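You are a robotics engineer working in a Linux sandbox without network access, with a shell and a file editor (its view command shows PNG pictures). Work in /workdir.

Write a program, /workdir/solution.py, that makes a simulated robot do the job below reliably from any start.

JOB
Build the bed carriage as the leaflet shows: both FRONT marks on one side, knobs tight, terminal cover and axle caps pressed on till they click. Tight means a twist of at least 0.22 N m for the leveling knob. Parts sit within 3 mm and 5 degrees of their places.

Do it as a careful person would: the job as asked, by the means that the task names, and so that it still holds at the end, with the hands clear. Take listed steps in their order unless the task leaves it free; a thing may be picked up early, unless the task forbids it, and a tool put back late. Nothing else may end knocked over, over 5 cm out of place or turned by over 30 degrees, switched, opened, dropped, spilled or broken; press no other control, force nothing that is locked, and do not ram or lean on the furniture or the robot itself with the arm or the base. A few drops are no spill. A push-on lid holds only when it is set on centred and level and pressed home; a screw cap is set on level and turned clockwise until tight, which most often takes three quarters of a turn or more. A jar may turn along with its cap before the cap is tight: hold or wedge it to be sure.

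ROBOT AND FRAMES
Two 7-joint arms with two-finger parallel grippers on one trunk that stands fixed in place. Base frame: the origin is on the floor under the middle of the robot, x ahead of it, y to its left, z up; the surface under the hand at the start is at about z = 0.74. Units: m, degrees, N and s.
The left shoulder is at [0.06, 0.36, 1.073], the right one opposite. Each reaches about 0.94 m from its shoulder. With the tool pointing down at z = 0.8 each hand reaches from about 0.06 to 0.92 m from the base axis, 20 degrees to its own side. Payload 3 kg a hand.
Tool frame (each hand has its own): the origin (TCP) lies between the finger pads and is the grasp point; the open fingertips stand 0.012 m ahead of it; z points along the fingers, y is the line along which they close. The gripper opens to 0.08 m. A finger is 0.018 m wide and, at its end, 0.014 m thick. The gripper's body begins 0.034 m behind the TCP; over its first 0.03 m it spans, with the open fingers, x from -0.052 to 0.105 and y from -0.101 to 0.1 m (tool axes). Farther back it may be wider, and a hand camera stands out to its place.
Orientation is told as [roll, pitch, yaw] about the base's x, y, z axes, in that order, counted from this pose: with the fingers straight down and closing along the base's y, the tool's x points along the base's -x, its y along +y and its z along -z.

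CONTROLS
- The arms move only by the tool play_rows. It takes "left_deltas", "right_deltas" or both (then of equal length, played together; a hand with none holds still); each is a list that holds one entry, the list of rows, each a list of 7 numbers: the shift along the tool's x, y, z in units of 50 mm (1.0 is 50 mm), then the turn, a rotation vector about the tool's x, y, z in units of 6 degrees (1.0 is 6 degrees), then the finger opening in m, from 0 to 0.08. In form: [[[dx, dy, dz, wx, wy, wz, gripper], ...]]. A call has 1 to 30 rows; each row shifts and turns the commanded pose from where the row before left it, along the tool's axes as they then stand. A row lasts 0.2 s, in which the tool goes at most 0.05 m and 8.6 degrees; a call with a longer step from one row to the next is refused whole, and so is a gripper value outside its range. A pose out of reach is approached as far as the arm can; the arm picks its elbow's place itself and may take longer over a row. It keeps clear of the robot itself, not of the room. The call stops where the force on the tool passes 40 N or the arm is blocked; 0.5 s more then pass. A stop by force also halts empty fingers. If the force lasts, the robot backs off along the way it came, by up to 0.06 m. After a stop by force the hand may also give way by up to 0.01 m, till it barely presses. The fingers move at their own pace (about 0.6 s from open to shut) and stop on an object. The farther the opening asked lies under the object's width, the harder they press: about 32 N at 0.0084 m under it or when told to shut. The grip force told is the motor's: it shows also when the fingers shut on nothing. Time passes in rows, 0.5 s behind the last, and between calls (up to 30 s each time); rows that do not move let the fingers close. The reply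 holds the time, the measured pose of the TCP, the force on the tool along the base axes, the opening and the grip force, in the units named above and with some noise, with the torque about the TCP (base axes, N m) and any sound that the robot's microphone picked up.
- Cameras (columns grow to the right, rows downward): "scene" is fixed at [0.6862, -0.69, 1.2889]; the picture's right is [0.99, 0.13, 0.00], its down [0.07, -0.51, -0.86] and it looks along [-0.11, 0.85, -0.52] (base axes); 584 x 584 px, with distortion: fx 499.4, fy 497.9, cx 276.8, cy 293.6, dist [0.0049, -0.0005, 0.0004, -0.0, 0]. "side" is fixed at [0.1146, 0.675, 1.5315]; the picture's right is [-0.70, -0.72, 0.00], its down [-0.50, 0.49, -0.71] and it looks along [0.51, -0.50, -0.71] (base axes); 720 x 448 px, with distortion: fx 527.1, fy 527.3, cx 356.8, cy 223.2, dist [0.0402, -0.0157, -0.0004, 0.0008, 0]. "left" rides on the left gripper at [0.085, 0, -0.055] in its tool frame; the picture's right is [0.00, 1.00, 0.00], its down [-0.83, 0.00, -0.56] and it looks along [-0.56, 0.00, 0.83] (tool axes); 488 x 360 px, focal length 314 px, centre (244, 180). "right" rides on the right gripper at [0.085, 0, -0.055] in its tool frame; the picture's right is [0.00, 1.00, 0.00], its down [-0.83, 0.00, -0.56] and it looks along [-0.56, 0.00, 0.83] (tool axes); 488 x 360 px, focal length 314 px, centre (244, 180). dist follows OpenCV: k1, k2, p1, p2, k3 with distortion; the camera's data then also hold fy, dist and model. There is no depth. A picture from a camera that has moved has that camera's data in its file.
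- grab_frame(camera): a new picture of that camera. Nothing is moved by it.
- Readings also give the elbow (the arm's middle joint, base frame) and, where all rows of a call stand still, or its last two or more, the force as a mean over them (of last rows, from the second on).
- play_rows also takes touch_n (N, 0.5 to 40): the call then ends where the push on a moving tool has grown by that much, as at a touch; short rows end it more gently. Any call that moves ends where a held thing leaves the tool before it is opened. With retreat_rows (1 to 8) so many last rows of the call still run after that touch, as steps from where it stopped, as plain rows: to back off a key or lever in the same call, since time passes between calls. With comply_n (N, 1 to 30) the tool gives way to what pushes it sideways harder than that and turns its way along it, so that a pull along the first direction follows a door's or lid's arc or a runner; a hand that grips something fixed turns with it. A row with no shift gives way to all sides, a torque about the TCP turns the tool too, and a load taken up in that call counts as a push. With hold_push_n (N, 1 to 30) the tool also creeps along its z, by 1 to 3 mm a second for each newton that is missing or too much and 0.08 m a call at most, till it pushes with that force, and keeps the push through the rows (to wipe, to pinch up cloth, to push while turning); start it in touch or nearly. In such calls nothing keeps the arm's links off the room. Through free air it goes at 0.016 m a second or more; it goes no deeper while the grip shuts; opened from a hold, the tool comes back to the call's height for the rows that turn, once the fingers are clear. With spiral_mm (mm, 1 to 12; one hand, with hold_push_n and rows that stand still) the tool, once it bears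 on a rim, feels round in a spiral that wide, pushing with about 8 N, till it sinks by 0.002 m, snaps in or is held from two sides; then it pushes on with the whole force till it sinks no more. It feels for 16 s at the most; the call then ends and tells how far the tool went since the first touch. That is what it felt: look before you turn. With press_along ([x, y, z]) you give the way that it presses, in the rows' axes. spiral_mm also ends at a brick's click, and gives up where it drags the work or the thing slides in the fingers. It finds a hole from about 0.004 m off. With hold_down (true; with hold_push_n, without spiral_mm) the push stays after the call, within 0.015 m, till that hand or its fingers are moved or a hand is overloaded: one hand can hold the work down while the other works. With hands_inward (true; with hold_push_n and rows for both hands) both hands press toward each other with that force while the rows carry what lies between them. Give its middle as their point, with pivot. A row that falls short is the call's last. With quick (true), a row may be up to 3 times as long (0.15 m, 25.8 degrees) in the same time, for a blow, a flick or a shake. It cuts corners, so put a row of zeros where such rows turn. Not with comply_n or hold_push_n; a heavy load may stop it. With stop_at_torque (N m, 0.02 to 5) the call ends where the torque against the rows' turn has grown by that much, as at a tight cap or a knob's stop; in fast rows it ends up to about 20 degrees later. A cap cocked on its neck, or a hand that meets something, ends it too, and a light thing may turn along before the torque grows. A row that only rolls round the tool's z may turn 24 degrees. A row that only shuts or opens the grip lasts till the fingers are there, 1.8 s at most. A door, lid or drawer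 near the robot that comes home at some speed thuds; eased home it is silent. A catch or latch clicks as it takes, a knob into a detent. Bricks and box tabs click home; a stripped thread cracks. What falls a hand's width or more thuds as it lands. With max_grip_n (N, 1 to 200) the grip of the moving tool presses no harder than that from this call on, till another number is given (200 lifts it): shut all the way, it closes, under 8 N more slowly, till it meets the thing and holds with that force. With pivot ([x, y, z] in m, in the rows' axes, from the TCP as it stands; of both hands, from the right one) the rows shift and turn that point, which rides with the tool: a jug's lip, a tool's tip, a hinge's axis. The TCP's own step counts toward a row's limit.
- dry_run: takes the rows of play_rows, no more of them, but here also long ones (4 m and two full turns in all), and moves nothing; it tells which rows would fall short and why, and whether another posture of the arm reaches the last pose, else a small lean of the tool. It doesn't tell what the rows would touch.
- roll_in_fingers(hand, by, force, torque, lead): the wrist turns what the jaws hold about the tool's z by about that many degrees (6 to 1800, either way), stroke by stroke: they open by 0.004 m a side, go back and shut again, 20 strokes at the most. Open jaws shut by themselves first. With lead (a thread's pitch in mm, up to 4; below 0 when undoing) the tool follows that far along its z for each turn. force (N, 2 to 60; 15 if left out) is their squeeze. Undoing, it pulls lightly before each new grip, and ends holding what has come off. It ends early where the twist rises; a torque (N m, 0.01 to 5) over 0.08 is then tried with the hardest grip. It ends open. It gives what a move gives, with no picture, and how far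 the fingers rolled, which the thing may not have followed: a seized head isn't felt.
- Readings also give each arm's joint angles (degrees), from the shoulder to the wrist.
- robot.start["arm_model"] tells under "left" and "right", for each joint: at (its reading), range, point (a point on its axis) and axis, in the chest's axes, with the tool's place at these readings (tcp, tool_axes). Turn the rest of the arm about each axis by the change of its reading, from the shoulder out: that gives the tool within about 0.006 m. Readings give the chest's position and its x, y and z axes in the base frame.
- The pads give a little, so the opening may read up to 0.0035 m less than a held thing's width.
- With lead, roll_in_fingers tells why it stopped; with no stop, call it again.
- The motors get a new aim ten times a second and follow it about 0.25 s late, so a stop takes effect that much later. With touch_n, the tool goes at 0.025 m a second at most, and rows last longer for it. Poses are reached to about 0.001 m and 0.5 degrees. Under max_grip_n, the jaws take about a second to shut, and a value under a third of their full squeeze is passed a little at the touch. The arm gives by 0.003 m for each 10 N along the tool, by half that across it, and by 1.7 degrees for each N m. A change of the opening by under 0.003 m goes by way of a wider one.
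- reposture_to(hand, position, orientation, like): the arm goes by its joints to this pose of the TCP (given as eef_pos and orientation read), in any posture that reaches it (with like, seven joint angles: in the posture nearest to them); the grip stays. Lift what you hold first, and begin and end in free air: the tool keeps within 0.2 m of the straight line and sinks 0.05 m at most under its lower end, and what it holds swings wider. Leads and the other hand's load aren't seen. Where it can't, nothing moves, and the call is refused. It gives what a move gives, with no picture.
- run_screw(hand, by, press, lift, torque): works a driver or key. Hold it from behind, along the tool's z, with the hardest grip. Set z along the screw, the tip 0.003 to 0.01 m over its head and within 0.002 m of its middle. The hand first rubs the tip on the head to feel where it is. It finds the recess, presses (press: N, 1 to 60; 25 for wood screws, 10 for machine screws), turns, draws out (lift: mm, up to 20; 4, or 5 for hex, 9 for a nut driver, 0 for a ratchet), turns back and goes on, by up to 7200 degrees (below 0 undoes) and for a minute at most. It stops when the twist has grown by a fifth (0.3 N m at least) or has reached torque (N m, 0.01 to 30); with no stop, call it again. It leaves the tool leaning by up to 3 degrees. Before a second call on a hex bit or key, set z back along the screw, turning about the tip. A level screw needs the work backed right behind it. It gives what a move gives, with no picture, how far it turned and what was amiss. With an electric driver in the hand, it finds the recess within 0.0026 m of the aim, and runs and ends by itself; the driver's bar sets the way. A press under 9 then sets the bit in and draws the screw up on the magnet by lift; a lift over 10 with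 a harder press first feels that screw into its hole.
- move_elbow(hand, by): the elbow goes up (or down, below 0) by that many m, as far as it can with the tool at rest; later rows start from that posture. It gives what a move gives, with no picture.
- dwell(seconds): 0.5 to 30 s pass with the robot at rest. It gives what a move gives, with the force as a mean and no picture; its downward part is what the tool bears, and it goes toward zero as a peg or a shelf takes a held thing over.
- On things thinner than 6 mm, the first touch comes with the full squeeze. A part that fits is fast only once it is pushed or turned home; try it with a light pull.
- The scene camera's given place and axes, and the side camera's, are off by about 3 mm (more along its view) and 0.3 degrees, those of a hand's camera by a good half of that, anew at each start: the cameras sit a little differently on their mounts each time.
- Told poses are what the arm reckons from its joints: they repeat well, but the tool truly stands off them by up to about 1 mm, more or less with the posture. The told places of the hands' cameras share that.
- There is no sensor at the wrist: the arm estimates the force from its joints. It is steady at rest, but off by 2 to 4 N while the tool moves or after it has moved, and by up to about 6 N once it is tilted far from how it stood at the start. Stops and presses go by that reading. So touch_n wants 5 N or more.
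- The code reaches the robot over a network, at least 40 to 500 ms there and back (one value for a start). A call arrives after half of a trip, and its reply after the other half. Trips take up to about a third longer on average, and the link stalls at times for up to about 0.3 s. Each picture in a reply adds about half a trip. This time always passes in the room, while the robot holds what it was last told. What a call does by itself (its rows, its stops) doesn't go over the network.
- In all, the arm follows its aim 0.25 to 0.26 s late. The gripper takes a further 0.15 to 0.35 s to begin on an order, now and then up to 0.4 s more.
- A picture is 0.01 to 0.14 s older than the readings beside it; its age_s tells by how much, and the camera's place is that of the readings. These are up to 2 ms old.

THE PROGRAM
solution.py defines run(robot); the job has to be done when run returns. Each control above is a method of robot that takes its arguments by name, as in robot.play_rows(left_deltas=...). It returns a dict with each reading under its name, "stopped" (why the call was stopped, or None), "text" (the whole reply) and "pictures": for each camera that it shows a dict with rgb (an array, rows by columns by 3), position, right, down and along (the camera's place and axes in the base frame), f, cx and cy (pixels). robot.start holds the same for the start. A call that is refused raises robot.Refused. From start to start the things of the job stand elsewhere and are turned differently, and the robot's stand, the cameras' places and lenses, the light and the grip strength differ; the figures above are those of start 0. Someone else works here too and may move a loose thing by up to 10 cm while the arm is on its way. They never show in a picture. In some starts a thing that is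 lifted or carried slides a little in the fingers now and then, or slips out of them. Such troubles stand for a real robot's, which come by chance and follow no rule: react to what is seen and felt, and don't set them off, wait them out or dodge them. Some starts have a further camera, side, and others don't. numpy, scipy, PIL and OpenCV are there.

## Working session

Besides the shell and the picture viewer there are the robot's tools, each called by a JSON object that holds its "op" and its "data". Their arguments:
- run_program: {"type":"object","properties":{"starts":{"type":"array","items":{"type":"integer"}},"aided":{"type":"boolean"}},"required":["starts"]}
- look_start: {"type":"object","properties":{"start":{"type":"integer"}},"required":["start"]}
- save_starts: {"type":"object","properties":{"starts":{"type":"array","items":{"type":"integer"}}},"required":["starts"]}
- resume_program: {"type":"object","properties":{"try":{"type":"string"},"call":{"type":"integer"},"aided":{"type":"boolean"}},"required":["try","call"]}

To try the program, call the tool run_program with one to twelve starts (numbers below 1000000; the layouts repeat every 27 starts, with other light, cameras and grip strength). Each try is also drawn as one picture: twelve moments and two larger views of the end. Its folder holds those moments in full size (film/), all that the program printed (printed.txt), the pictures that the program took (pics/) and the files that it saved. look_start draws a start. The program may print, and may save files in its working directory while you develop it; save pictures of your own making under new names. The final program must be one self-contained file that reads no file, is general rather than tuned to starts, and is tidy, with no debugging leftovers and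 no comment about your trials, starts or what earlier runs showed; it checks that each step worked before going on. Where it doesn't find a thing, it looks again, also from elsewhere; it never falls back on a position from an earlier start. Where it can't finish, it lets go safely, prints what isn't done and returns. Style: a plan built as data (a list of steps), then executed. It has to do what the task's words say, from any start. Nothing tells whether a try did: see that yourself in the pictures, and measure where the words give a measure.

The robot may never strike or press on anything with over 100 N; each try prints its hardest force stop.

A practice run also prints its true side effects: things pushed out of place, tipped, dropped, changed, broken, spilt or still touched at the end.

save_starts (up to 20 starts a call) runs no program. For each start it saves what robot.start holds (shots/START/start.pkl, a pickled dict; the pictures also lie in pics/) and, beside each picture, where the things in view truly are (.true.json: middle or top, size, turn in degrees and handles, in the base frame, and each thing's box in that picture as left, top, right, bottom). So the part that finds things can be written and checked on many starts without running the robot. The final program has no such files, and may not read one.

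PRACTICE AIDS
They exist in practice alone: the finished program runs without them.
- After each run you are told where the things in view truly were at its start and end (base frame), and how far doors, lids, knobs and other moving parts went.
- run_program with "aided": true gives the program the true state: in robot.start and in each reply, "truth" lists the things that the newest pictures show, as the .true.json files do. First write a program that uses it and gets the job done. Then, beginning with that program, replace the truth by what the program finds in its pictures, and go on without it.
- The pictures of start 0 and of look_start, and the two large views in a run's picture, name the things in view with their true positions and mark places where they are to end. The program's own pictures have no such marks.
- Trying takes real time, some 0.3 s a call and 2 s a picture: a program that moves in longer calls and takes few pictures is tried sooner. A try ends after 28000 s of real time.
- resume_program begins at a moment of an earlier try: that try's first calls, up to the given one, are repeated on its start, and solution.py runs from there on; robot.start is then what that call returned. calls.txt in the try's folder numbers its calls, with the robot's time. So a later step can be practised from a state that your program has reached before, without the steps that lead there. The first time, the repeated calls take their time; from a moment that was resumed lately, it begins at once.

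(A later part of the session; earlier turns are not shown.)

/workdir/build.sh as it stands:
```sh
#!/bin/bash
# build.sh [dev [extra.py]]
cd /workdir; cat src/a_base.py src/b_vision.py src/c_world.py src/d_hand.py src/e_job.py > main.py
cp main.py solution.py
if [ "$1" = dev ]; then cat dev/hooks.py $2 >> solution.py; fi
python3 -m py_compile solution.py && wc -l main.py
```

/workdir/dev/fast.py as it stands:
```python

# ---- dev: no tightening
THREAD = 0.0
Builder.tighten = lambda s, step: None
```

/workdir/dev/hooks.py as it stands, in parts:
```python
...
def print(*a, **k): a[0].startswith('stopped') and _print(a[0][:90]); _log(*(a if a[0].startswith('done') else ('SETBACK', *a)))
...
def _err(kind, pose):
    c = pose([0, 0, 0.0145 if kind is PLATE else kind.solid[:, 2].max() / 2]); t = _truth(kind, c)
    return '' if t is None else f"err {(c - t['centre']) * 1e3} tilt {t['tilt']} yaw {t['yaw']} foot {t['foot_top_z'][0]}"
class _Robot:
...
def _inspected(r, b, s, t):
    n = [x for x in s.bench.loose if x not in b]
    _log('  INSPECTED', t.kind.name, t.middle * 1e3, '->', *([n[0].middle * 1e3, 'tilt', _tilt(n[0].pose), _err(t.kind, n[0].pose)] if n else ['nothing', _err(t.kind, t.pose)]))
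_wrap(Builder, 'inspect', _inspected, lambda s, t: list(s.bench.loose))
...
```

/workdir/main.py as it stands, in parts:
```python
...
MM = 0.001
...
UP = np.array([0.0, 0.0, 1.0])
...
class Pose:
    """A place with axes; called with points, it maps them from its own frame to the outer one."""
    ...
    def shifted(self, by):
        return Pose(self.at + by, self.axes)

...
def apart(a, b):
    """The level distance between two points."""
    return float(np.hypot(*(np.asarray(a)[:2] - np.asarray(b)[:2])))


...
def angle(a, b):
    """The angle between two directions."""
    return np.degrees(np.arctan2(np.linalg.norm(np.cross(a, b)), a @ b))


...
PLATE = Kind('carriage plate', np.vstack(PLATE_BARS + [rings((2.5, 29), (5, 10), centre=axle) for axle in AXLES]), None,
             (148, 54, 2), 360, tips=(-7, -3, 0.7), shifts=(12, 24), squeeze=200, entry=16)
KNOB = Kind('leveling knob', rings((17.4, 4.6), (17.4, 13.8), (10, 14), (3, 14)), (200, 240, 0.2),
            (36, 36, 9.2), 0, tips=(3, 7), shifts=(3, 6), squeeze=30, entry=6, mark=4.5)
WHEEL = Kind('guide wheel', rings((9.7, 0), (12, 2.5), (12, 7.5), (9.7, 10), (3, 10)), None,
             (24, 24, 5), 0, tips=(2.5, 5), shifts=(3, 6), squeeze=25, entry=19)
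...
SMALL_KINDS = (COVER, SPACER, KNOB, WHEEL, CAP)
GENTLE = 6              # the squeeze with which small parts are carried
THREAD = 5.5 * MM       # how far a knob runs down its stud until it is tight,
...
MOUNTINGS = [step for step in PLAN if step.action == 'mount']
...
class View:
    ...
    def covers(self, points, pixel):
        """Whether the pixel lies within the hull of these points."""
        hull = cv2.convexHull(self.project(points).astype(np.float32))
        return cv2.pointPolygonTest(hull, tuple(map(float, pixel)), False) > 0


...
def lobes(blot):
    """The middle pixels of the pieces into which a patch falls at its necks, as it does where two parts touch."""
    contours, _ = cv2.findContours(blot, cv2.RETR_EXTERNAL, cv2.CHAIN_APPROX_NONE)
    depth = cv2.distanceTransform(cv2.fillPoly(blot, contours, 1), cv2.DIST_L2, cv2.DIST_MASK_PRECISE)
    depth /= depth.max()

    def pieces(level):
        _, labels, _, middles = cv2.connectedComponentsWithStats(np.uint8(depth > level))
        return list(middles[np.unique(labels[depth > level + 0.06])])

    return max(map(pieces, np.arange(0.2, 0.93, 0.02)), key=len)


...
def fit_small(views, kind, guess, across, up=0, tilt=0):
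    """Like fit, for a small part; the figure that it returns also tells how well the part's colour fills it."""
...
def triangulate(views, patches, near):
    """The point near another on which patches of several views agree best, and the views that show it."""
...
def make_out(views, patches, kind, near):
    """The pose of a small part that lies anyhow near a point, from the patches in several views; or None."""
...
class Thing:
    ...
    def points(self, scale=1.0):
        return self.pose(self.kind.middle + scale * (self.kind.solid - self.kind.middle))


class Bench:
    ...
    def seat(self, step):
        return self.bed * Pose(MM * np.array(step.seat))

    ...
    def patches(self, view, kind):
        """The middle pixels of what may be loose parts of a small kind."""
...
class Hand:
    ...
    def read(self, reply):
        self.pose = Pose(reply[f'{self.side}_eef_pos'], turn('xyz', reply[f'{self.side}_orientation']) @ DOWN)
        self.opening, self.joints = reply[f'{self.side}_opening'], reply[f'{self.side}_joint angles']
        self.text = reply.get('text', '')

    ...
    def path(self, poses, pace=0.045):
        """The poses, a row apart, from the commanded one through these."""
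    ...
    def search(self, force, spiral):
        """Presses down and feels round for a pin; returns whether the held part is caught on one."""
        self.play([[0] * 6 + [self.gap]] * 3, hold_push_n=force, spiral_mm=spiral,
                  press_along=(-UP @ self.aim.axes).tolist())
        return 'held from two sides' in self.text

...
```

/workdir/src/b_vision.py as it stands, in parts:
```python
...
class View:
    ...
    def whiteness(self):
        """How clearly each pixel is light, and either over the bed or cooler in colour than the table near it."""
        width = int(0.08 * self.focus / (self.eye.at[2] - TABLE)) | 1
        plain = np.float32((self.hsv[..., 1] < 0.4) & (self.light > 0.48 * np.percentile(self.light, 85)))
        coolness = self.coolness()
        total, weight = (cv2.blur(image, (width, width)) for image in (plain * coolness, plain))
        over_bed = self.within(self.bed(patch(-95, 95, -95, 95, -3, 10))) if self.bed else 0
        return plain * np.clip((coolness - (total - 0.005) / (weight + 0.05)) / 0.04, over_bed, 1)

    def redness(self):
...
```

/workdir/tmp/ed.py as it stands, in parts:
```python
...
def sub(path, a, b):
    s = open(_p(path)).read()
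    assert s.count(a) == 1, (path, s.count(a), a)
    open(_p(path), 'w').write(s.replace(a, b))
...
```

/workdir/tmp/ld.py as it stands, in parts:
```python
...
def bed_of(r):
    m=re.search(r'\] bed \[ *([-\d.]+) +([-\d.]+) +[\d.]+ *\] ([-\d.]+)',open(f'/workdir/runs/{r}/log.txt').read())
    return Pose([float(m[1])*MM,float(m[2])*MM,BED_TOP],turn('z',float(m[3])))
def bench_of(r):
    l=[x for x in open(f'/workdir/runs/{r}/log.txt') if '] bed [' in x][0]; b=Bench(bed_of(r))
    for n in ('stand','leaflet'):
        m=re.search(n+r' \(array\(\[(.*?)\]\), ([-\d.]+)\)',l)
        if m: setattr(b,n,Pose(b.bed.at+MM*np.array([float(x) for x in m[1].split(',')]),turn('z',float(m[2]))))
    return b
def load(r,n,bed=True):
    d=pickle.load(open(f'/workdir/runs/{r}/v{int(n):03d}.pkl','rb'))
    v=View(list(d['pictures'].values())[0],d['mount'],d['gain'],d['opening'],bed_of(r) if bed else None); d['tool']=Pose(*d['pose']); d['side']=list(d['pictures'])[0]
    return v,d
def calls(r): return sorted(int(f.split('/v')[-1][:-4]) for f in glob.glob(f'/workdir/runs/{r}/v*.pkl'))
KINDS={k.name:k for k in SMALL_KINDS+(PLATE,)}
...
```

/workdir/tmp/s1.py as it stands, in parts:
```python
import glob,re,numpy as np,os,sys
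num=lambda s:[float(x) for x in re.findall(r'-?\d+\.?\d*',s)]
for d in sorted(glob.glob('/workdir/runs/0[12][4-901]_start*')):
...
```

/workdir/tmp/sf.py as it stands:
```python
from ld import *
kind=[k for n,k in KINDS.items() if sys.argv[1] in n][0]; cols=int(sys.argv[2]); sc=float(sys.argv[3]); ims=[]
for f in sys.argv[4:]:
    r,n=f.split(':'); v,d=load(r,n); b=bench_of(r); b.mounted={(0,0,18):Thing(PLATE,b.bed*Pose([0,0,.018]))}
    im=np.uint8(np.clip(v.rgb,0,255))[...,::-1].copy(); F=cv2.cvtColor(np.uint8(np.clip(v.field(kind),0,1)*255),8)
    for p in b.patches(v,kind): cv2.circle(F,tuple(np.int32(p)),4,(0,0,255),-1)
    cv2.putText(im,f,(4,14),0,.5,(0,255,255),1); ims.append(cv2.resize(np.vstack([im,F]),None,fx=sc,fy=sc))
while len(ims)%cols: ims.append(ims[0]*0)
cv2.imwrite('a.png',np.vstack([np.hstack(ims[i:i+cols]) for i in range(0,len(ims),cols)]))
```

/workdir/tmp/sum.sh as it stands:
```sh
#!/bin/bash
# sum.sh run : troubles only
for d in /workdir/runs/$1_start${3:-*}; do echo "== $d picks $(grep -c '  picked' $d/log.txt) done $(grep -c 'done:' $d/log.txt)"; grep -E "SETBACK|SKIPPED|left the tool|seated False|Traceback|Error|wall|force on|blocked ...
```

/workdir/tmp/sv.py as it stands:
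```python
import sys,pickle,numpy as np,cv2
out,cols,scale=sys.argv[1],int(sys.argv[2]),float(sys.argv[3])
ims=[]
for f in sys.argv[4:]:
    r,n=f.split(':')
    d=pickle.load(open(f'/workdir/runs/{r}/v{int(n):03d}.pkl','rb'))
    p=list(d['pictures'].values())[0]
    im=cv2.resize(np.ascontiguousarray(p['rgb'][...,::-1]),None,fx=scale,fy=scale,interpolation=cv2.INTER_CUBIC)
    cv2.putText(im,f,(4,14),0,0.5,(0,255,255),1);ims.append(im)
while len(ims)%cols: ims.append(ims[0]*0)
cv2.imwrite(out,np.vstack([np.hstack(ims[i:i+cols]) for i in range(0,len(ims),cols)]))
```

```bash
cd /workdir/tmp && ./sum.sh 021 150 145 | head -50; python3 sf.py wheel 4 0.6 021_start145:271 021_start145:305 021_start145:307 021_start145:309
```

```text
== /workdir/runs/021_start145 picks 21 done 24
[58 c35] SETBACK mount the spacer at (62, 68): LET FALL spacer at [690.5 213. 801.9]
[93 c57] I spacer [689. 218.2 747.9] tilt 90 err [ 1. 1.2 -0.1] tilt 90 foot 0.737
[154 c85] NOT PICKED spacer left lean -0>-0 yaw -15>-30 cost 1.5 held None [692.3 202.2 740. ] err [-0.7 1.2 0. ] tilt 0 foot 0.74 o 0.0243 True
[167 c91] I spacer [688.6 218.3 747.9] tilt 90 err [ 0.6 1.3 -0.1] tilt 90 foot 0.737
[215 c113] SET DOWN spacer [592.2 254.2 752.9] tilt 25
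[228 c119] I spacer [594.2 251. 749. ] tilt 0 err [0.2 1. 0. ] tilt 0 foot 0.74
[288 c144] SET DOWN cap [560.6 28.9 746. ] tilt 0
[328 c164] SETBACK mount the knob at (62, 68): the fingers did not shut on the knob
[361 c185] I knob [ 645.3 -144.1 749.2] tilt 0 err [ 1.3 -0.1 0. ] tilt 0 foot 0.74
[478 c247] SETBACK mount the wheel at (27, 20): LET FALL wheel at [ 746.4 -265. 811.4]
[512 c269] I wheel [ 737. -263.8 748.6] tilt 25 err [-0. -0.8 -0.4] tilt 26 foot 0.737
[516 c271] NOT PICKED wheel right lean -10>-10 yaw 15>30 cost 2.8 held None [ 714.5 -304.4 740. ] err [ 8.5 -7.4 0. ] tilt 0 foot 0.74 o 0.0375 False
[531 c277] I wheel nothing err [ 8.5 -7.4 0. ] tilt 0 foot 0.74
[585 c309] I wheel nothing err [ 1.9 -0.8 0. ] tilt 0 foot 0.74
[602 c316] I wheel nothing err [ 1.3 -0.9 0. ] tilt 0 foot 0.74
[622 c323] I wheel nothing err [-78.8 -29.2 -41. ] tilt 0 foot 0.781
[646 c333] I wheel nothing err [-77.3 8.9 -41. ] tilt 0 foot 0.781
[669 c343] I wheel nothing err [-96.1 -18.4 -41. ] tilt 0 foot 0.781
[690 c352] I wheel nothing err [-107. -21.6 -41. ] tilt 0 foot 0.781
[723 c373] I wheel nothing err [ 1. -1.3 0. ] tilt 0 foot 0.74
[740 c380] I wheel [ 737.6 -265.1 745. ] tilt 0 err [ 0.6 -1.1 0. ] tilt 0 foot 0.74
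[758 c387] I wheel nothing err [-51.5 -10.3 -41. ] tilt 0 foot 0.781
[780 c396] I wheel nothing err [-42.7 11.4 -41. ] tilt 0 foot 0.781
[804 c405] I wheel nothing err [-83.3 -11.8 -41. ] tilt 0 foot 0.781
[826 c415] I wheel nothing err [-89.5 -29.3 -41. ] tilt 0 foot 0.781
[849 c425] I wheel nothing err [-29.3 58.7 -41. ] tilt 0 foot 0.781
[869 c434] I wheel nothing err [-107.5 -4.9 -41. ] tilt 0 foot 0.781
[881 c440] I wheel nothing err [ -36.5 -104. -41. ] tilt 0 foot 0.781
[896 c447] I wheel nothing err [-115.4 -32.7 -41. ] tilt 0 foot 0.781
[915 c454] I wheel nothing err [-115.3 -119.3 -41. ] tilt 0 foot 0.781
[936 c463] I wheel nothing err [-201.6 175.5 0. ] tilt 0 foot 0.74
[958 c472] I wheel nothing err [-200.5 122.3 0. ] tilt 0 foot 0.74
[974 c478] I wheel nothing err [-201. 85.4 0. ] tilt 0 foot 0.74
[1023 c510] I wheel nothing err [ 2.3 -1.1 0. ] tilt 0 foot 0.74
[1043 c517] I wheel nothing err [-50.6 10.7 -41. ] tilt 0 foot 0.781
[1062 c526] I wheel nothing err [-49.9 35.9 -41. ] tilt 0 foot 0.781
[1082 c534] I wheel nothing err [-68.3 21.5 -41. ] tilt 0 foot 0.781
[1104 c543] I wheel nothing err [-78.8 21.1 -41. ] tilt 0 foot 0.781
[1118 c549] I wheel nothing err [-78.3 3.6 -41. ] tilt 0 foot 0.781
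[1149 c570] I wheel nothing err [ 1. -1.2 0. ] tilt 0 foot 0.74
[1168 c577] I wheel nothing err [-54.8 27.3 -41. ] tilt 0 foot 0.781
[1191 c587] I wheel nothing err [-61.9 9.8 -41. ] tilt 0 foot 0.781
[1203 c593] I wheel nothing err [-15. -65. -41.] tilt 0 foot 0.781
[1225 c602] I wheel nothing err [-87.5 7.3 -41. ] tilt 0 foot 0.781
[1239 c608] I wheel nothing err [-86.2 -64.4 -41. ] tilt 0 foot 0.781
[1258 c617] I wheel nothing err [-203. -161.4 -41. ] tilt 0 foot 0.781
[1270 c623] I wheel nothing err [-200.4 122. 0. ] tilt 0 foot 0.74
[1285 c629] I wheel nothing err [-200.5 97.1 0. ] tilt 0 foot 0.74
[1301 c635] I wheel nothing err [-197.4 85.7 0. ] tilt 0 foot 0.74
```

View /workdir/tmp/a.png

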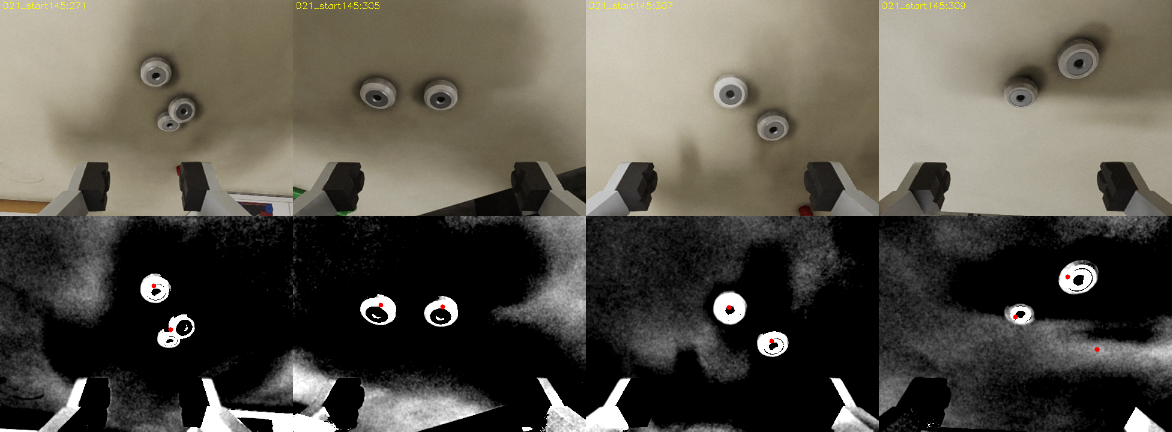

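```bash
cd /workdir/tmp && cat > w1.py <<'EOF'
# offline replay of close inspections: python3 w1.py kind [runs]
from ld import *
import os
kind=[k for n,k in KINDS.items() if sys.argv[1] in n][0]
num=lambda s:[float(x) for x in re.findall(r'-?\d+\.?\d*',s)]
res=[]
for d in sorted(glob.glob('/workdir/runs/0[12][4-91]_start*')):
    r=d.split('/')[-1]
    if not os.path.exists(d+'/log.txt') or not glob.glob(d+'/v*.pkl'): continue
    if len(sys.argv)>2 and not any(a in r for a in sys.argv[2:]): continue
    C=calls(r); L=open(d+'/log.txt').read().split('\n'); mounted={}
    try: bench=bench_of(r)
    except Exception: continue
    for l in L:
        m=re.search(r'done: mount the (\w+ \w+) at \((-?\d+), (-?\d+)\)',l)
        if m:
            st=[s for s in MOUNTINGS if s.kind.name==m[1] and s.seat[:2]==(int(m[2]),int(m[3]))][0]
            bench.mounted[st.seat]=Thing(st.kind,bench.seat(st).shifted(-THREAD*UP*(st.kind is KNOB)))
        if 'INSPECTED '+kind.name not in l: continue
        c=int(re.search(r'c(\d+)',l)[1]); near=MM*np.array(num(re.search(kind.name+r' \[(.*?)\]',l)[1]))
        cs=[x for x in C if x<=c][-3:]; V=[load(r,x) for x in cs]; views=[v for v,_ in V]
        T=[t for _,dd in V for t in dd['truth'] if t['name']==kind.name and t['foot_top_z'][0]<.775]
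        if not any(dd['truth'] for _,dd in V): continue
        t=min(T,key=lambda t:apart(t['centre'],near)) if T else None
        real=t is not None and apart(t['centre'],near)<.03
        if not real and os.environ.get('REAL'): continue
        others=[np.array(u['centre']) for u in T if not real or apart(u['centre'],t['centre'])>.004]
        others=[Thing(kind,Pose(o-kind.middle)) for o in others if not real or apart(o,t['centre'])>.03]
        P=[[p for p in bench.patches(v,kind) if not any(v.covers(o.points(),p) for o in others)] for v in views]
        pose=make_out(views,P,kind,near)
        if pose:
            mid=pose(kind.middle); u=min(T,key=lambda t:np.linalg.norm(t['centre']-mid)) if T else None
            tl=angle(pose.axes[:,2],UP); tt=u['tilt'] if u else -1
            if kind.mark is None: tl,tt=min(tl,180-tl),min(tt,180-tt)
            e=apart(mid,u['centre'])*1e3 if u else 999
            k='ok' if e<4 and abs(tl-tt)<12 else 'FALSE' if e>15 else 'WRONG'
        else: k='MISS' if real else 'none'
        res.append(k)
        if k not in('ok','none'): print(r,cs,k,near*1e3,'true tilt',t and t['tilt'],*((round(e,1),round(tl),tt) if pose else ()))
print({k:res.count(k) for k in set(res)})
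EOF
time python3 w1.py wheel
```

```text
014_start11 [324, 326, 328] FALSE [730.1  91.  745. ] true tilt 0 186.4 0 0
014_start11 [372, 374, 376] FALSE [699.9 134.9 745. ] true tilt None 999 0 -1
014_start11 [379, 381, 383] FALSE [696.7 114.1 745. ] true tilt None 999 0 -1
014_start12 [627, 629, 631] FALSE [779.6   7.  745. ] true tilt 0 183.0 0 0
014_start12 [677, 679, 681] FALSE [833.2  -7.7 745. ] true tilt None 999 0 -1
014_start12 [686, 688, 690] FALSE [810.6  -9.3 785.8] true tilt None 999 0 -1
014_start12 [696, 698, 700] FALSE [811.   -8.4 786.6] true tilt None 999 0 -1
014_start12 [706, 708, 710] FALSE [811.   -8.3 786.6] true tilt None 999 0 -1
014_start12 [717, 719, 721] FALSE [811.2  -8.1 786.6] true tilt None 999 0 -1
014_start12 [728, 730, 733] FALSE [811.3  -8.2 786.5] true tilt None 999 0 -1
014_start12 [739, 741, 743] FALSE [811.1  -9.1 785.6] true tilt None 999 0 -1
014_start12 [749, 751, 753] FALSE [811.3  -8.3 786.9] true tilt None 999 0 -1
014_start12 [758, 760, 762] FALSE [811.3  -8.1 786.5] true tilt None 999 0 -1
014_start12 [767, 769, 771] FALSE [810.7  -9.1 785.5] true tilt None 999 0 -1
014_start12 [776, 778, 780] FALSE [810.6  -8.  785.8] true tilt None 999 0 -1
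014_start12 [785, 787, 789] FALSE [810.8  -9.3 785.4] true tilt None 999 0 -1
014_start12 [794, 796, 798] FALSE [810.8  -7.8 785.8] true tilt None 999 0 -1
014_start12 [803, 805, 807] FALSE [810.9  -9.3 785.7] true tilt None 999 0 -1
014_start12 [813, 815, 818] FALSE [811.2  -8.2 786.5] true tilt None 999 0 -1
014_start12 [824, 826, 828] FALSE [810.9  -9.3 785.6] true tilt None 999 0 -1
014_start12 [833, 835, 837] FALSE [811.2  -8.  786.6] true tilt None 999 0 -1
014_start12 [842, 844, 846] FALSE [810.6  -9.3 785.4] true tilt None 999 0 -1
014_start12 [852, 854, 856] FALSE [810.7  -7.9 786.2] true tilt None 999 0 -1
014_start12 [861, 863, 865] FALSE [810.8  -7.8 786. ] true tilt None 999 0 -1
014_start12 [876, 878, 880] FALSE [832.3 -27.8 745. ] true tilt None 999 0 -1
014_start12 [882, 884, 886] FALSE [831.9  11.5 745. ] true tilt None 999 0 -1
014_start12 [882, 884, 886] FALSE [1099.8 -246.3  745. ] true tilt None 999 0 -1
014_start12 [904, 906, 908] FALSE [780.5   6.1 745. ] true tilt None 999 0 -1
014_start12 [911, 913, 915] FALSE [833.5  -8.4 745. ] true tilt None 999 0 -1
014_start12 [919, 921, 924] FALSE [810.9  -9.5 785.5] true tilt None 999 0 -1
014_start12 [929, 931, 933] FALSE [766.4   5.5 781.1] true tilt None 999 0 -1
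014_start12 [938, 940, 942] FALSE [811.6  -8.7 787.8] true tilt None 999 0 -1
014_start12 [948, 950, 952] FALSE [810.9  -8.1 786.2] true tilt None 999 0 -1
014_start12 [957, 959, 961] FALSE [810.8  -8.1 785.9] true tilt None 999 0 -1
014_start12 [965, 967, 970] FALSE [810.8  -9.2 785. ] true tilt None 999 0 -1
014_start12 [975, 977, 979] FALSE [811.4  -8.7 784.8] true tilt None 999 0 -1
014_start12 [983, 985, 988] FALSE [810.8  -9.5 785.4] true tilt None 999 0 -1
014_start12 [993, 995, 997] FALSE [764.    2.8 783.2] true tilt None 999 0 -1
014_start12 [1000, 1002, 1004] FALSE [779.4 -10.5 745. ] true tilt None 999 0 -1
014_start12 [1006, 1009, 1011] FALSE [778.8  23.8 745. ] true tilt None 999 0 -1
014_start12 [1016, 1018, 1020] FALSE [764.4   4.5 785. ] true tilt None 999 0 -1
014_start12 [1023, 1025, 1027] FALSE [832.8 -27.9 745. ] true tilt None 999 0 -1
014_start12 [1029, 1031, 1033] FALSE [832.1  10.8 745. ] true tilt None 999 0 -1
014_start12 [1056, 1058, 1060] FALSE [765.2   4.  782.7] true tilt 90 207.6 0 90
014_start12 [1056, 1058, 1060] FALSE [1099.2 -246.8  745. ] true tilt 90 207.6 0 90
014_start12 [1112, 1114, 1116] FALSE [833.   -9.8 745. ] true tilt None 999 0 -1
014_start12 [1118, 1120, 1122] FALSE [779.  -11.6 745. ] true tilt None 999 0 -1
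014_start12 [1124, 1128, 1130] FALSE [778.7  23.1 745. ] true tilt None 999 0 -1
014_start12 [1136, 1138, 1140] FALSE [810.2 -11.2 785.6] true tilt None 999 0 -1
014_start12 [1173, 1175, 1177] FALSE [832.   -9.9 745. ] true tilt None 999 0 -1
014_start12 [1181, 1183, 1185] FALSE [809.8 -11.3 785.8] true tilt None 999 0 -1
014_start14 [555, 557, 559] MISS [667.4  -2.9 745. ] true tilt 90
014_start14 [562, 564, 567] MISS [666.4 -23.5 745. ] true tilt 90
014_start14 [624, 627, 630] MISS [666.8  -3.5 745. ] true tilt 90
014_start14 [634, 636, 639] MISS [666.8 -23.6 745. ] true tilt 90
014_start14 [674, 677, 680] MISS [666.9  -2.3 745. ] true tilt 90
014_start14 [685, 687, 689] MISS [665.8 -23.3 745. ] true tilt 90
014_start16 [378, 380, 382] FALSE [725.2 -32.2 745. ] true tilt 0 135.6 0 0
014_start16 [425, 427, 429] FALSE [782.7  -9.1 745. ] true tilt 0 391.6 0 0
014_start16 [434, 436, 438] FALSE [759.2  -9.4 786.9] true tilt 0 390.4 0 0
014_start16 [442, 444, 446] FALSE [761.  -10.3 785.6] true tilt 0 390.2 0 0
014_start16 [448, 450, 452] FALSE [783.8 -27.2 745. ] true tilt 0 391.0 0 0
014_start16 [455, 457, 459] FALSE [780.9   9.5 745. ] true tilt 0 391.9 0 0
014_start16 [489, 491, 493] FALSE [781.5 -10.2 745. ] true tilt 0 392.0 0 0
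014_start16 [497, 499, 501] FALSE [782.3 -27.3 745. ] true tilt 0 390.5 0 0
014_start16 [505, 507, 509] FALSE [759.8 -10.6 785.9] true tilt 0 390.3 0 0
014_start16 [513, 515, 517] FALSE [781.1  10.2 745. ] true tilt 0 391.9 0 0
014_start16 [547, 549, 551] FALSE [782.7  -9.6 745. ] true tilt 0 391.5 0 0
014_start16 [583, 585, 587] FALSE [783.5  -9.4 745. ] true tilt 0 392.0 0 0
014_start16 [593, 595, 597] FALSE [759.6  -8.9 786.8] true tilt 0 390.0 0 0
014_start16 [600, 602, 604] FALSE [783.6 -26.6 745. ] true tilt 0 390.3 0 0
014_start16 [608, 610, 612] FALSE [760.7 -10.6 785.7] true tilt 0 390.4 0 0
014_start16 [614, 618, 620] FALSE [783.6  10.7 745. ] true tilt 0 390.4 0 0
014_start26 [481, 483, 485] FALSE [751.5 -64.  745. ] true tilt None 999 0 -1
021_start135 [566, 568, 570] MISS [706.9 -40.3 745. ] true tilt 90
021_start135 [572, 574, 576] MISS [705.1 -60.6 745. ] true tilt 90
021_start135 [597, 599, 601] MISS [707.3 -45.1 745. ] true tilt 90
021_start140 [294, 296, 298] WRONG [ 695.2 -351.8  745. ] true tilt 41 2.1 0 41
021_start145 [305, 307, 309] MISS [ 707.9 -297.8  745. ] true tilt 0
021_start145 [312, 314, 316] MISS [ 738.3 -264.9  745. ] true tilt 0
021_start145 [369, 371, 373] MISS [ 707.  -298.3  745. ] true tilt 0
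021_start145 [506, 508, 510] MISS [ 708.3 -298.1  745. ] true tilt 0
021_start145 [566, 568, 570] MISS [ 707.  -298.2  745. ] true tilt 0
{'ok': 38, 'MISS': 14, 'FALSE': 68, 'none': 43, 'WRONG': 1}
real	0m45.864s
user	0m39.282s
sys	0m3.827s
```

```bash
cd /workdir/tmp && python3 - <<'EOF'
s=open('w1.py').read()
s=s.replace("if len(sys.argv)>2","if kind is WHEEL and r.startswith('014') and r!='014_start14': continue\n    if len(sys.argv)>2")
open('w1.py','w').write(s)
EOF
python3 sf.py wheel 6 0.45 021_start135:566 021_start135:568 021_start135:570 014_start14:555 014_start14:557 014_start14:559 021_start135:597 021_start135:599 021_start135:601 021_start140:294 021_start140:296 021_start140:298
```

```text
(no output)
```

View /workdir/tmp/a.png

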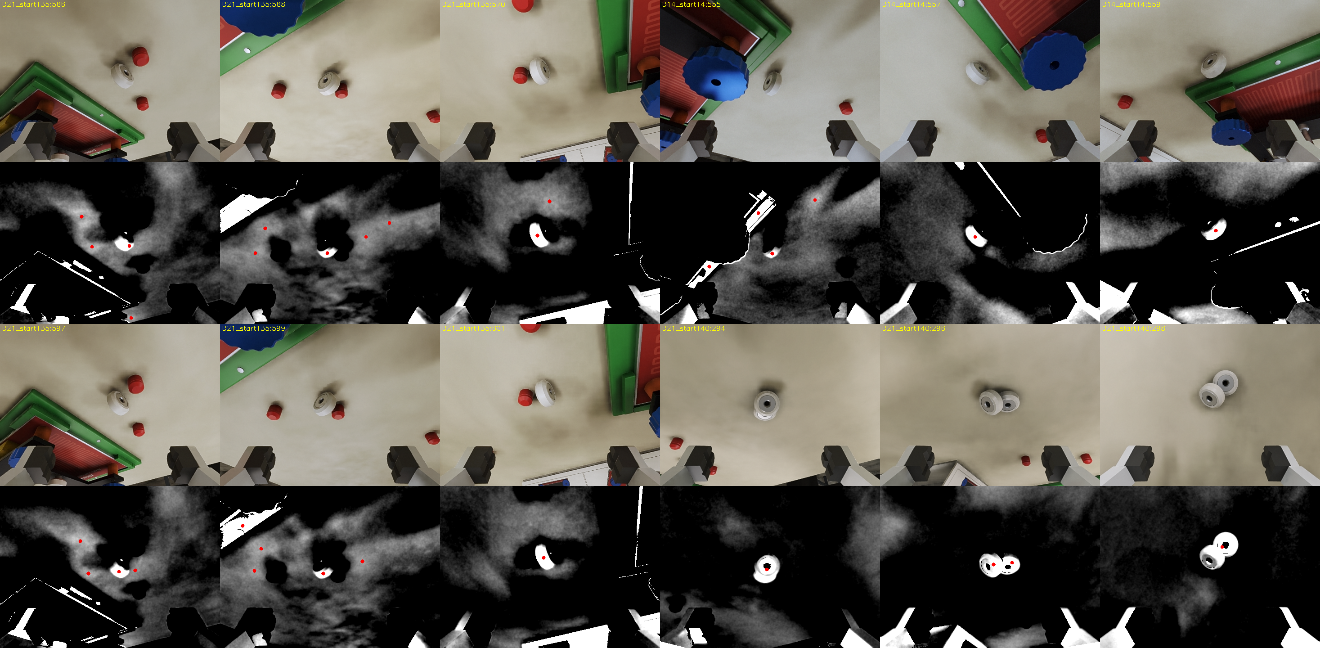

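```bash
cd /workdir && cp -r src src_v5 && cd tmp && cat ed.py && python3 - <<'EOF'
from ed import *
sub('b_vision.py',"""        return plain * np.clip((coolness - (total - 0.005) / (weight + 0.05)) / 0.04, over_bed, 1)
""","""        white = plain * np.clip((coolness - (total - 0.005) / (weight + 0.05)) / 0.04, over_bed, 1)
        _, gaps, stats, _ = cv2.connectedComponentsWithStats(np.uint8(white < 0.5), connectivity=4)
        return np.maximum(white, stats[gaps, cv2.CC_STAT_AREA] < (width / 5) ** 2)
""")
EOF
cd .. && ./build.sh dev && cd tmp && python3 w1.py wheel
```

```text
"""sub(name, old, new) / between(name, first, last, new); name = a_base.. or a path under /workdir"""
def _p(n): return '/workdir/' + (n if '.' in n else f'src/{n}.py')
def sub(path, a, b):
    s = open(_p(path)).read()
    assert s.count(a) == 1, (path, s.count(a), a)
    open(_p(path), 'w').write(s.replace(a, b))
def between(path, first, last, new):
    """replace from `first` up to (not including) `last`"""
    s = open(_p(path)).read()
    assert s.count(first) == 1, (s.count(first), first)
    i = s.index(first); j = s.index(last, i + 1) if last else len(s)
    open(_p(path), 'w').write(s[:i] + new + s[j:])
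1538 main.py
014_start14 [555, 557, 559] MISS [667.4  -2.9 745. ] true tilt 90
014_start14 [562, 564, 567] MISS [666.4 -23.5 745. ] true tilt 90
014_start14 [624, 627, 630] MISS [666.8  -3.5 745. ] true tilt 90
014_start14 [634, 636, 639] MISS [666.8 -23.6 745. ] true tilt 90
014_start14 [674, 677, 680] MISS [666.9  -2.3 745. ] true tilt 90
014_start14 [685, 687, 689] MISS [665.8 -23.3 745. ] true tilt 90
021_start135 [566, 568, 570] MISS [706.9 -40.3 745. ] true tilt 90
021_start135 [572, 574, 576] MISS [705.1 -60.6 745. ] true tilt 90
021_start135 [597, 599, 601] MISS [707.3 -45.1 745. ] true tilt 90
021_start140 [294, 296, 298] WRONG [ 695.2 -351.8  745. ] true tilt 41 2.1 0 41
021_start145 [305, 307, 309] MISS [ 707.9 -297.8  745. ] true tilt 0
021_start145 [312, 314, 316] MISS [ 738.3 -264.9  745. ] true tilt 0
021_start145 [369, 371, 373] MISS [ 707.  -298.3  745. ] true tilt 0
021_start145 [506, 508, 510] MISS [ 708.3 -298.1  745. ] true tilt 0
021_start145 [566, 568, 570] MISS [ 707.  -298.2  745. ] true tilt 0
{'ok': 34, 'WRONG': 1, 'MISS': 14, 'none': 41}Traceback (most recent call last):
  File "<stdin>", line 2, in <module>
  File "/workdir/tmp/ed.py", line 4, in sub
    s = open(_p(path)).read()
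        ~~~~^^^^^^^^^^
FileNotFoundError: [Errno 2] No such file or directory: '/workdir/b_vision.py'
```

```bash
cd /workdir/tmp && python3 - <<'EOF'
from ed import *
sub('b_vision',"""        return plain * np.clip((coolness - (total - 0.005) / (weight + 0.05)) / 0.04, over_bed, 1)
""","""        white = plain * np.clip((coolness - (total - 0.005) / (weight + 0.05)) / 0.04, over_bed, 1)
        _, gaps, stats, _ = cv2.connectedComponentsWithStats(np.uint8(white < 0.5), connectivity=4)
        return np.maximum(white, stats[gaps, cv2.CC_STAT_AREA] < (width / 5) ** 2)
""")
sub('a_base',"GENTLE = 6 ","GENTLE = 3 ")
EOF
cd .. && ./build.sh dev dev/fast.py && cd tmp && python3 w1.py wheel
```

```text
1540 main.py
014_start14 [555, 557, 559] MISS [667.4  -2.9 745. ] true tilt 90
014_start14 [562, 564, 567] MISS [666.4 -23.5 745. ] true tilt 90
014_start14 [624, 627, 630] MISS [666.8  -3.5 745. ] true tilt 90
014_start14 [634, 636, 639] MISS [666.8 -23.6 745. ] true tilt 90
014_start14 [674, 677, 680] MISS [666.9  -2.3 745. ] true tilt 90
014_start14 [685, 687, 689] MISS [665.8 -23.3 745. ] true tilt 90
014_start14 [730, 732, 734] MISS [620.7  46.6 745. ] true tilt 180
021_start135 [566, 568, 570] MISS [706.9 -40.3 745. ] true tilt 90
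021_start135 [572, 574, 576] MISS [705.1 -60.6 745. ] true tilt 90
021_start135 [597, 599, 601] MISS [707.3 -45.1 745. ] true tilt 90
021_start140 [294, 296, 298] WRONG [ 695.2 -351.8  745. ] true tilt 41 2.8 0 41
{'none': 41, 'MISS': 10, 'WRONG': 1, 'ok': 38}
```

```bash
cd /workdir/tmp && python3 sf.py wheel 3 0.8 014_start14:730 014_start14:732 014_start14:734
```

```text
(no output)
```

View /workdir/tmp/a.png

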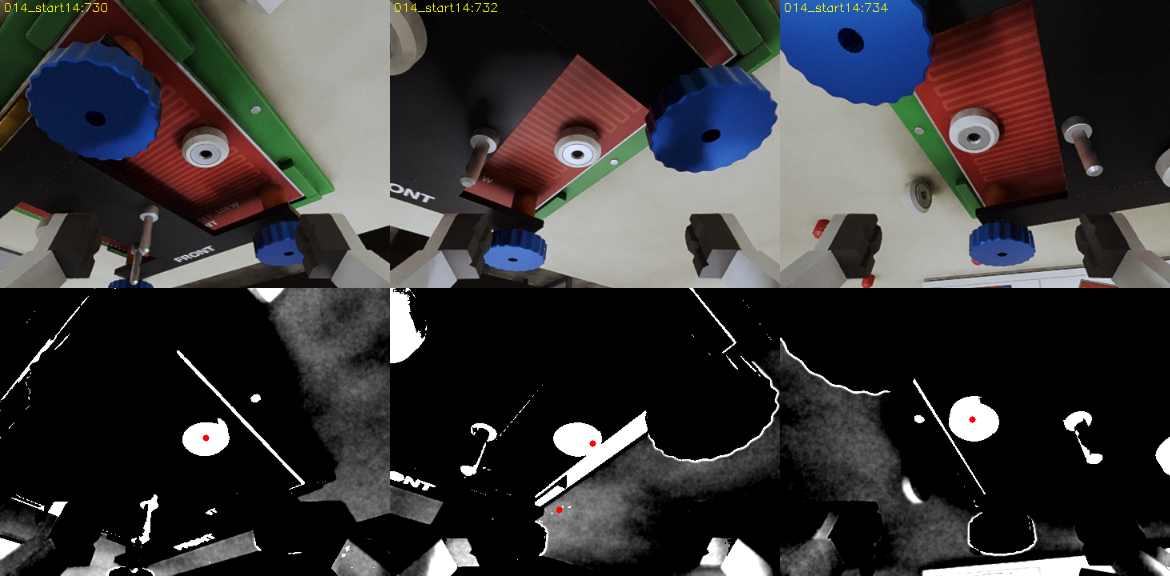

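```bash
cd /workdir/tmp && cat > w2.py <<'EOF'
from ld import *
r='014_start14'; V=[load(r,c) for c in (730,732,734)]; views=[v for v,_ in V]
b=bench_of(r); b.mounted={(0,0,18):Thing(PLATE,b.bed*Pose([0,0,.018]))}
P=[b.patches(v,WHEEL) for v in views]; near=MM*np.array([620.7,46.6,745])
m,vs=triangulate(views,P,near); print(m*1e3,len(vs),[t['centre'] for t in V[0][1]['truth'] if 'wheel' in t['name']])
p=make_out(views,P,WHEEL,near); print(p and p.at*1e3)
print(fit_small(vs,WHEEL,Pose(m-WHEEL.middle),5,5)[1])
EOF
python3 w2.py
cat > w3.py <<'EOF'
from ld import *
ims=[]
for f in sys.argv[1:]:
    r,n=f.split(':'); v,d=load(r,n)
    L=cv2.GaussianBlur(np.log(v.light+10),(0,0),1.0)
    g=np.hypot(*np.gradient(L)); med=np.median(g)
    lap=abs(cv2.GaussianBlur(L,(0,0),2.5)-L); ml=np.median(lap)
    im=np.uint8(np.clip(v.rgb,0,255))[...,::-1]
    A=cv2.cvtColor(np.uint8(np.clip(g/.03,0,1)*255),8); B=cv2.cvtColor(np.uint8(np.clip(lap/.03,0,1)*255),8)
    print(f,round(med,4),round(ml,4))
    ims.append(np.vstack([x[40:250,140:350] for x in (im,A,B)]))
cv2.imwrite('a.png',np.hstack(ims))
EOF
python3 w3.py 021_start135:566 021_start135:568 021_start135:570 014_start14:555 014_start14:557 014_start14:559 021_start145:309
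```

```text
[618.9  43.8 767. ] 2 [[0.636, 0.131, 0.786], [0.66, -0.011, 0.752], [0.613, 0.048, 0.758]]
None
0.39678494135538733
021_start135:566 0.0038 0.003
021_start135:568 0.003 0.0022
021_start135:570 0.0036 0.0025
014_start14:555 0.0056 0.0046
014_start14:557 0.0043 0.0034
014_start14:559 0.0057 0.0046
021_start145:309 0.004 0.0033
```

View /workdir/tmp/a.png

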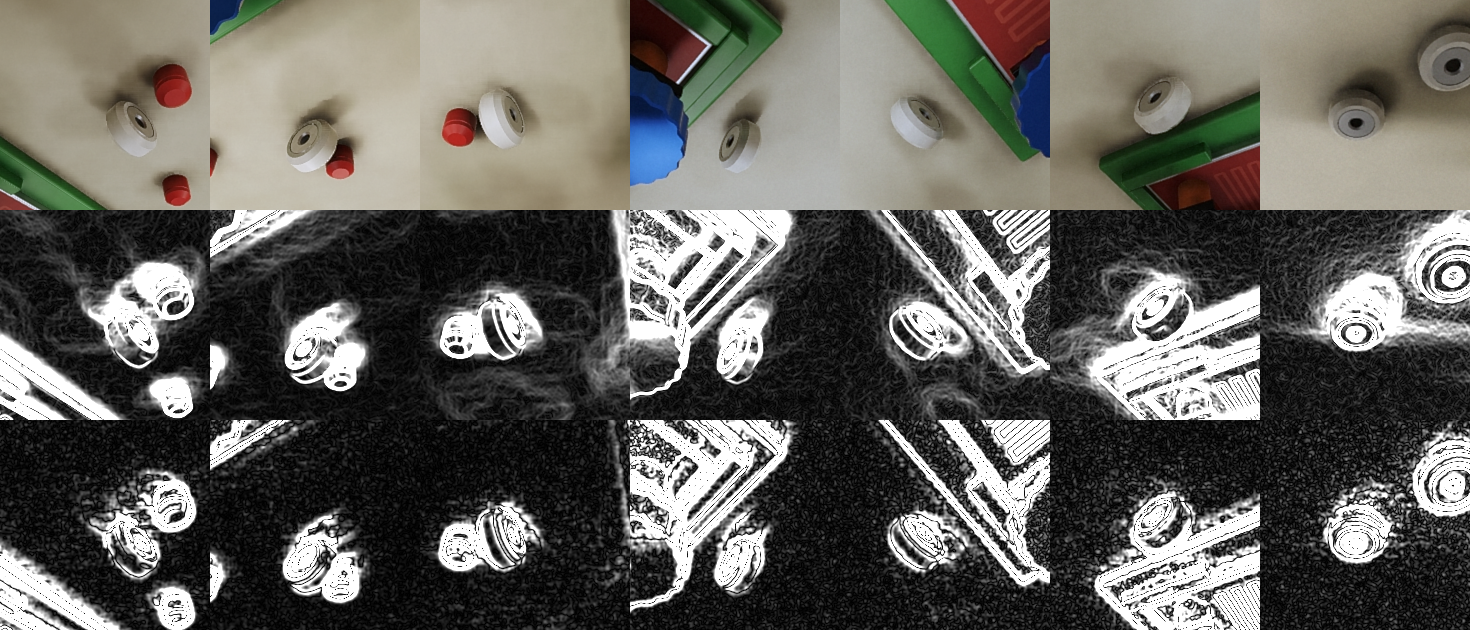

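```bash
cd /workdir/tmp && for k in spacer knob cap cover; do python3 w1.py $k 017 018 019 021 015 016 2>&1 | tail -8; done; cp ../main.py main_prev.py
```

```text
018_start50 [121, 123, 125] MISS [477.6 285.5 749. ] true tilt 0
019_start54 [67, 69, 71] MISS [639.7 546.4 749. ] true tilt 0
021_start136 [51, 53, 55] MISS [493.   24.8 749. ] true tilt 90
{'MISS': 3, 'none': 10, 'ok': 39}
019_start61 [581, 583, 585] WRONG [ 483.2 -293.1  749.2] true tilt 21 2.1 0 21
019_start61 [603, 605, 607] WRONG [ 483.6 -292.6  749.2] true tilt 21 2.0 0 21
019_start61 [627, 629, 631] WRONG [ 483.6 -292.8  749.2] true tilt 21 2.1 0 21
019_start61 [649, 651, 653] WRONG [ 483.6 -292.8  749.2] true tilt 21 2.2 0 21
019_start61 [671, 673, 675] WRONG [ 483.2 -293.1  749.2] true tilt 21 2.2 0 21
019_start61 [693, 695, 697] WRONG [ 483.8 -292.5  749.2] true tilt 21 1.9 0 21
021_start135 [337, 339, 341] MISS [568.7 -82.5 749.2] true tilt 30
{'MISS': 1, 'ok': 22, 'WRONG': 18, 'none': 1}
{'ok': 20, 'none': 6}
018_start44 [39, 41, 43] MISS [631.4 241.4 747. ] true tilt 0
{'MISS': 1, 'ok': 14}
```

```bash
cd /workdir/tmp && ./sum.sh 019 150 61 | head -24; python3 sf.py knob 3 0.7 019_start61:581 019_start61:583 019_start61:585 021_start135:337 021_start135:339 021_start135:341
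```

```text
== /workdir/runs/019_start61 picks 10 done 15
[161 c91] SET DOWN plate [620.6 214.4 760.2] tilt 0
[212 c121] l 13 {} [ 609.7 -109.4 834.3] [-0.2, -0.3, -37.6] F [0.3, 0.7, 0.6] o 0.0299 ['row 8: the held thing left the tool; SYNC']
[212 c121] SETBACK mount the knob at (62, 68): the knob left the fingers
[466 c244] SETBACK mount the knob at (-62, -68): the hand met something on its way to the knob
[501 c267] I knob nothing err [-2.4 1.1 -2. ] tilt 21 foot 0.734
[538 c289] I knob nothing err [-2.2 1. -2. ] tilt 21 foot 0.734
[573 c311] I knob nothing err [-2.9 1.1 -2. ] tilt 21 foot 0.734
[609 c333] I knob nothing err [-2.1 1.3 -2. ] tilt 21 foot 0.734
[609 c333] SETBACK mount the knob at (-62, -68): no knob was found that can be taken
[644 c357] I knob nothing err [-2.2 1. -2. ] tilt 21 foot 0.734
[684 c381] I knob nothing err [-2.4 1.2 -2. ] tilt 21 foot 0.734
[719 c403] I knob nothing err [-2.7 1.1 -2. ] tilt 21 foot 0.734
[756 c425] I knob nothing err [-2.2 1.6 -2. ] tilt 21 foot 0.734
[756 c425] SETBACK mount the knob at (-62, -68): no knob was found that can be taken
[792 c449] I knob nothing err [-2.4 1.4 -2. ] tilt 21 foot 0.734
[827 c471] I knob nothing err [-2.4 1.2 -2. ] tilt 21 foot 0.734
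[860 c493] I knob nothing err [-2.9 1.1 -2. ] tilt 21 foot 0.734
[898 c515] I knob nothing err [-2.2 1.7 -2. ] tilt 21 foot 0.734
[898 c515] SETBACK mount the knob at (-62, -68): no knob was found that can be taken
[936 c539] I knob nothing err [-2.2 0.9 -2. ] tilt 21 foot 0.734
[974 c563] I knob nothing err [-2.4 1.2 -2. ] tilt 21 foot 0.734
[1007 c585] I knob nothing err [-2.8 0.9 -2. ] tilt 21 foot 0.734
[1044 c607] I knob nothing err [-2.4 1.4 -2. ] tilt 21 foot 0.734
```

View /workdir/tmp/a.png

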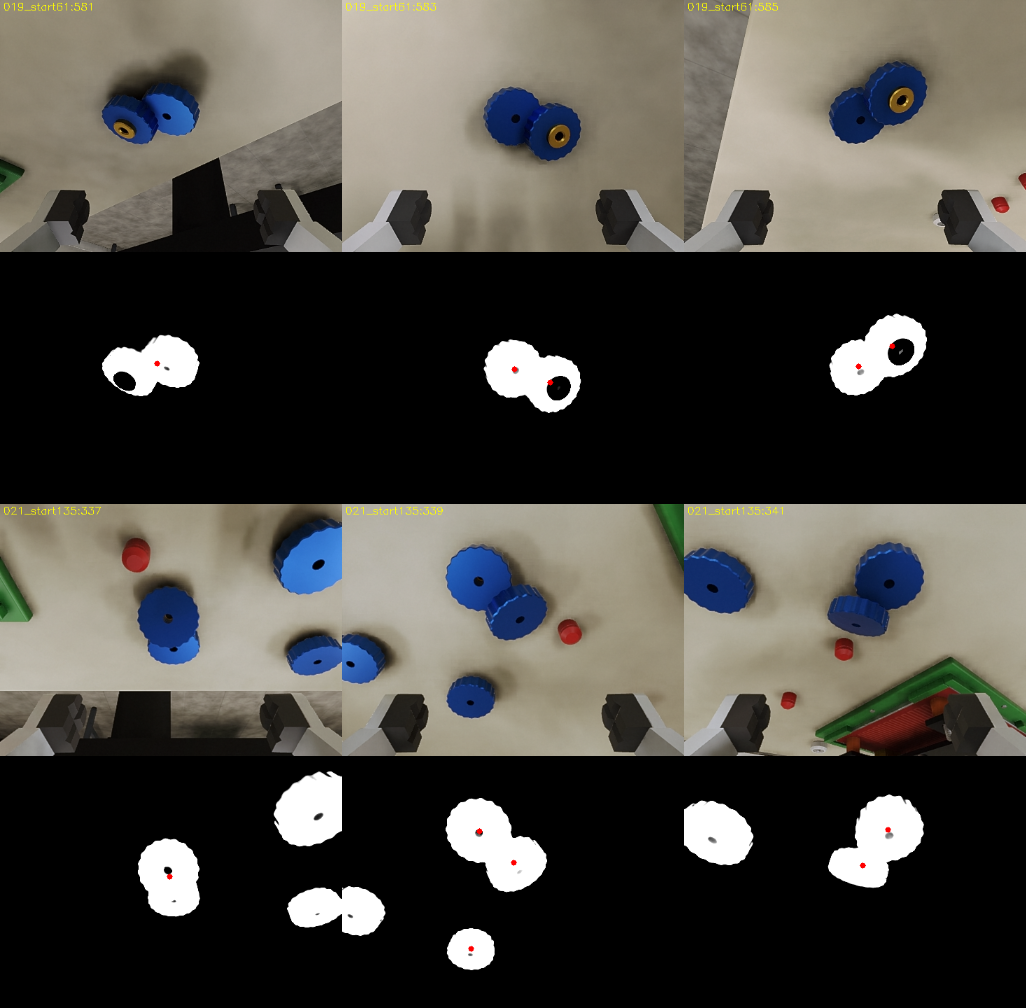

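```bash
cd /workdir/tmp && python3 - <<'EOF'
from ed import *
sub('b_vision',"np.arange(0.2, 0.93, 0.02)","np.arange(0.92, 0.19, -0.02)")
EOF
cd .. && ./build.sh dev dev/fast.py && cd tmp && (python3 w1.py wheel | tail -12; python3 w1.py knob 015 016 017 018 019 021 | tail -3) > o1.txt & cd /workdir/tmp; sleep 3; (for k in spacer cap cover; do python3 w1.py $k 017 018 019 021 015 016 2>&1 | tail -4; done) > o2.txt; wait; cat o1.txt o2.txt
```

```text
1540 main.py
014_start14 [555, 557, 559] MISS [667.4  -2.9 745. ] true tilt 90
014_start14 [562, 564, 567] MISS [666.4 -23.5 745. ] true tilt 90
014_start14 [624, 627, 630] MISS [666.8  -3.5 745. ] true tilt 90
014_start14 [634, 636, 639] MISS [666.8 -23.6 745. ] true tilt 90
014_start14 [674, 677, 680] MISS [666.9  -2.3 745. ] true tilt 90
014_start14 [685, 687, 689] MISS [665.8 -23.3 745. ] true tilt 90
021_start135 [566, 568, 570] MISS [706.9 -40.3 745. ] true tilt 90
021_start135 [572, 574, 576] MISS [705.1 -60.6 745. ] true tilt 90
021_start135 [597, 599, 601] MISS [707.3 -45.1 745. ] true tilt 90
021_start140 [294, 296, 298] WRONG [ 695.2 -351.8  745. ] true tilt 41 2.8 0 41
{'none': 41, 'WRONG': 1, 'ok': 39, 'MISS': 9}
{'ok': 41, 'none': 1}
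018_start50 [121, 123, 125] MISS [477.6 285.5 749. ] true tilt 0
019_start54 [67, 69, 71] MISS [639.7 546.4 749. ] true tilt 0
{'none': 10, 'ok': 40, 'MISS': 2}
{'ok': 20, 'none': 6}
018_start44 [39, 41, 43] MISS [631.4 241.4 747. ] true tilt 0
{'ok': 14, 'MISS': 1}
```

```bash
cd /workdir/tmp && python3 sv.py a.png 3 0.6 018_start50:121 018_start50:123 018_start50:125 019_start54:67 019_start54:69 019_start54:71 018_start44:39 018_start44:41 018_start44:43; grep -A1 -E "c(125)\]" ../runs/018_start50/log.txt | cut -c1-200;  grep -A1 -E "c(71)\]" ../runs/019_start54/log.txt | cut -c1-200;  grep -A1 -E "c(43)\]" ../runs/018_start44/log.txt | cut -c1-200
```

```text
[258 c125]   INSPECTED silicone spacer [477.6 285.5 749. ] -> nothing err [-0.4 -0.5  0. ] tilt 0 yaw 105.0 foot 0.74
[268 c129]      l 10 {'touch_n': 8} [563.  258.1 762.9] [-0.6, -0.3, -43.8] F [0.0, 0.6, -0.5] o 0.0662 
[120 c71]   INSPECTED silicone spacer [639.7 546.4 749. ] -> nothing err [-83.3 367.4 -13. ] tilt 0 yaw -151.0 foot 0.753
[135 c84] stock plate (679,489) | spacer  +1? | knob (653,-35) (542,-84) (605,-155) (527,-191) | wheel (511,80) (796,39) (690,-265) | cap (703,-58) (606,-64) (790,-177)
[64 c43]    TRUTH new terminal cover [0.592, 0.246, 0.747] tilt 0
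[64 c43]   INSPECTED terminal cover [631.4 241.4 747. ] -> nothing err [39.4 -4.6 -0.1] tilt 0 yaw 96.0 foot 0.74
[66 c45]    TRUTH new terminal cover [0.537, 0.252, 0.747] tilt 0
```

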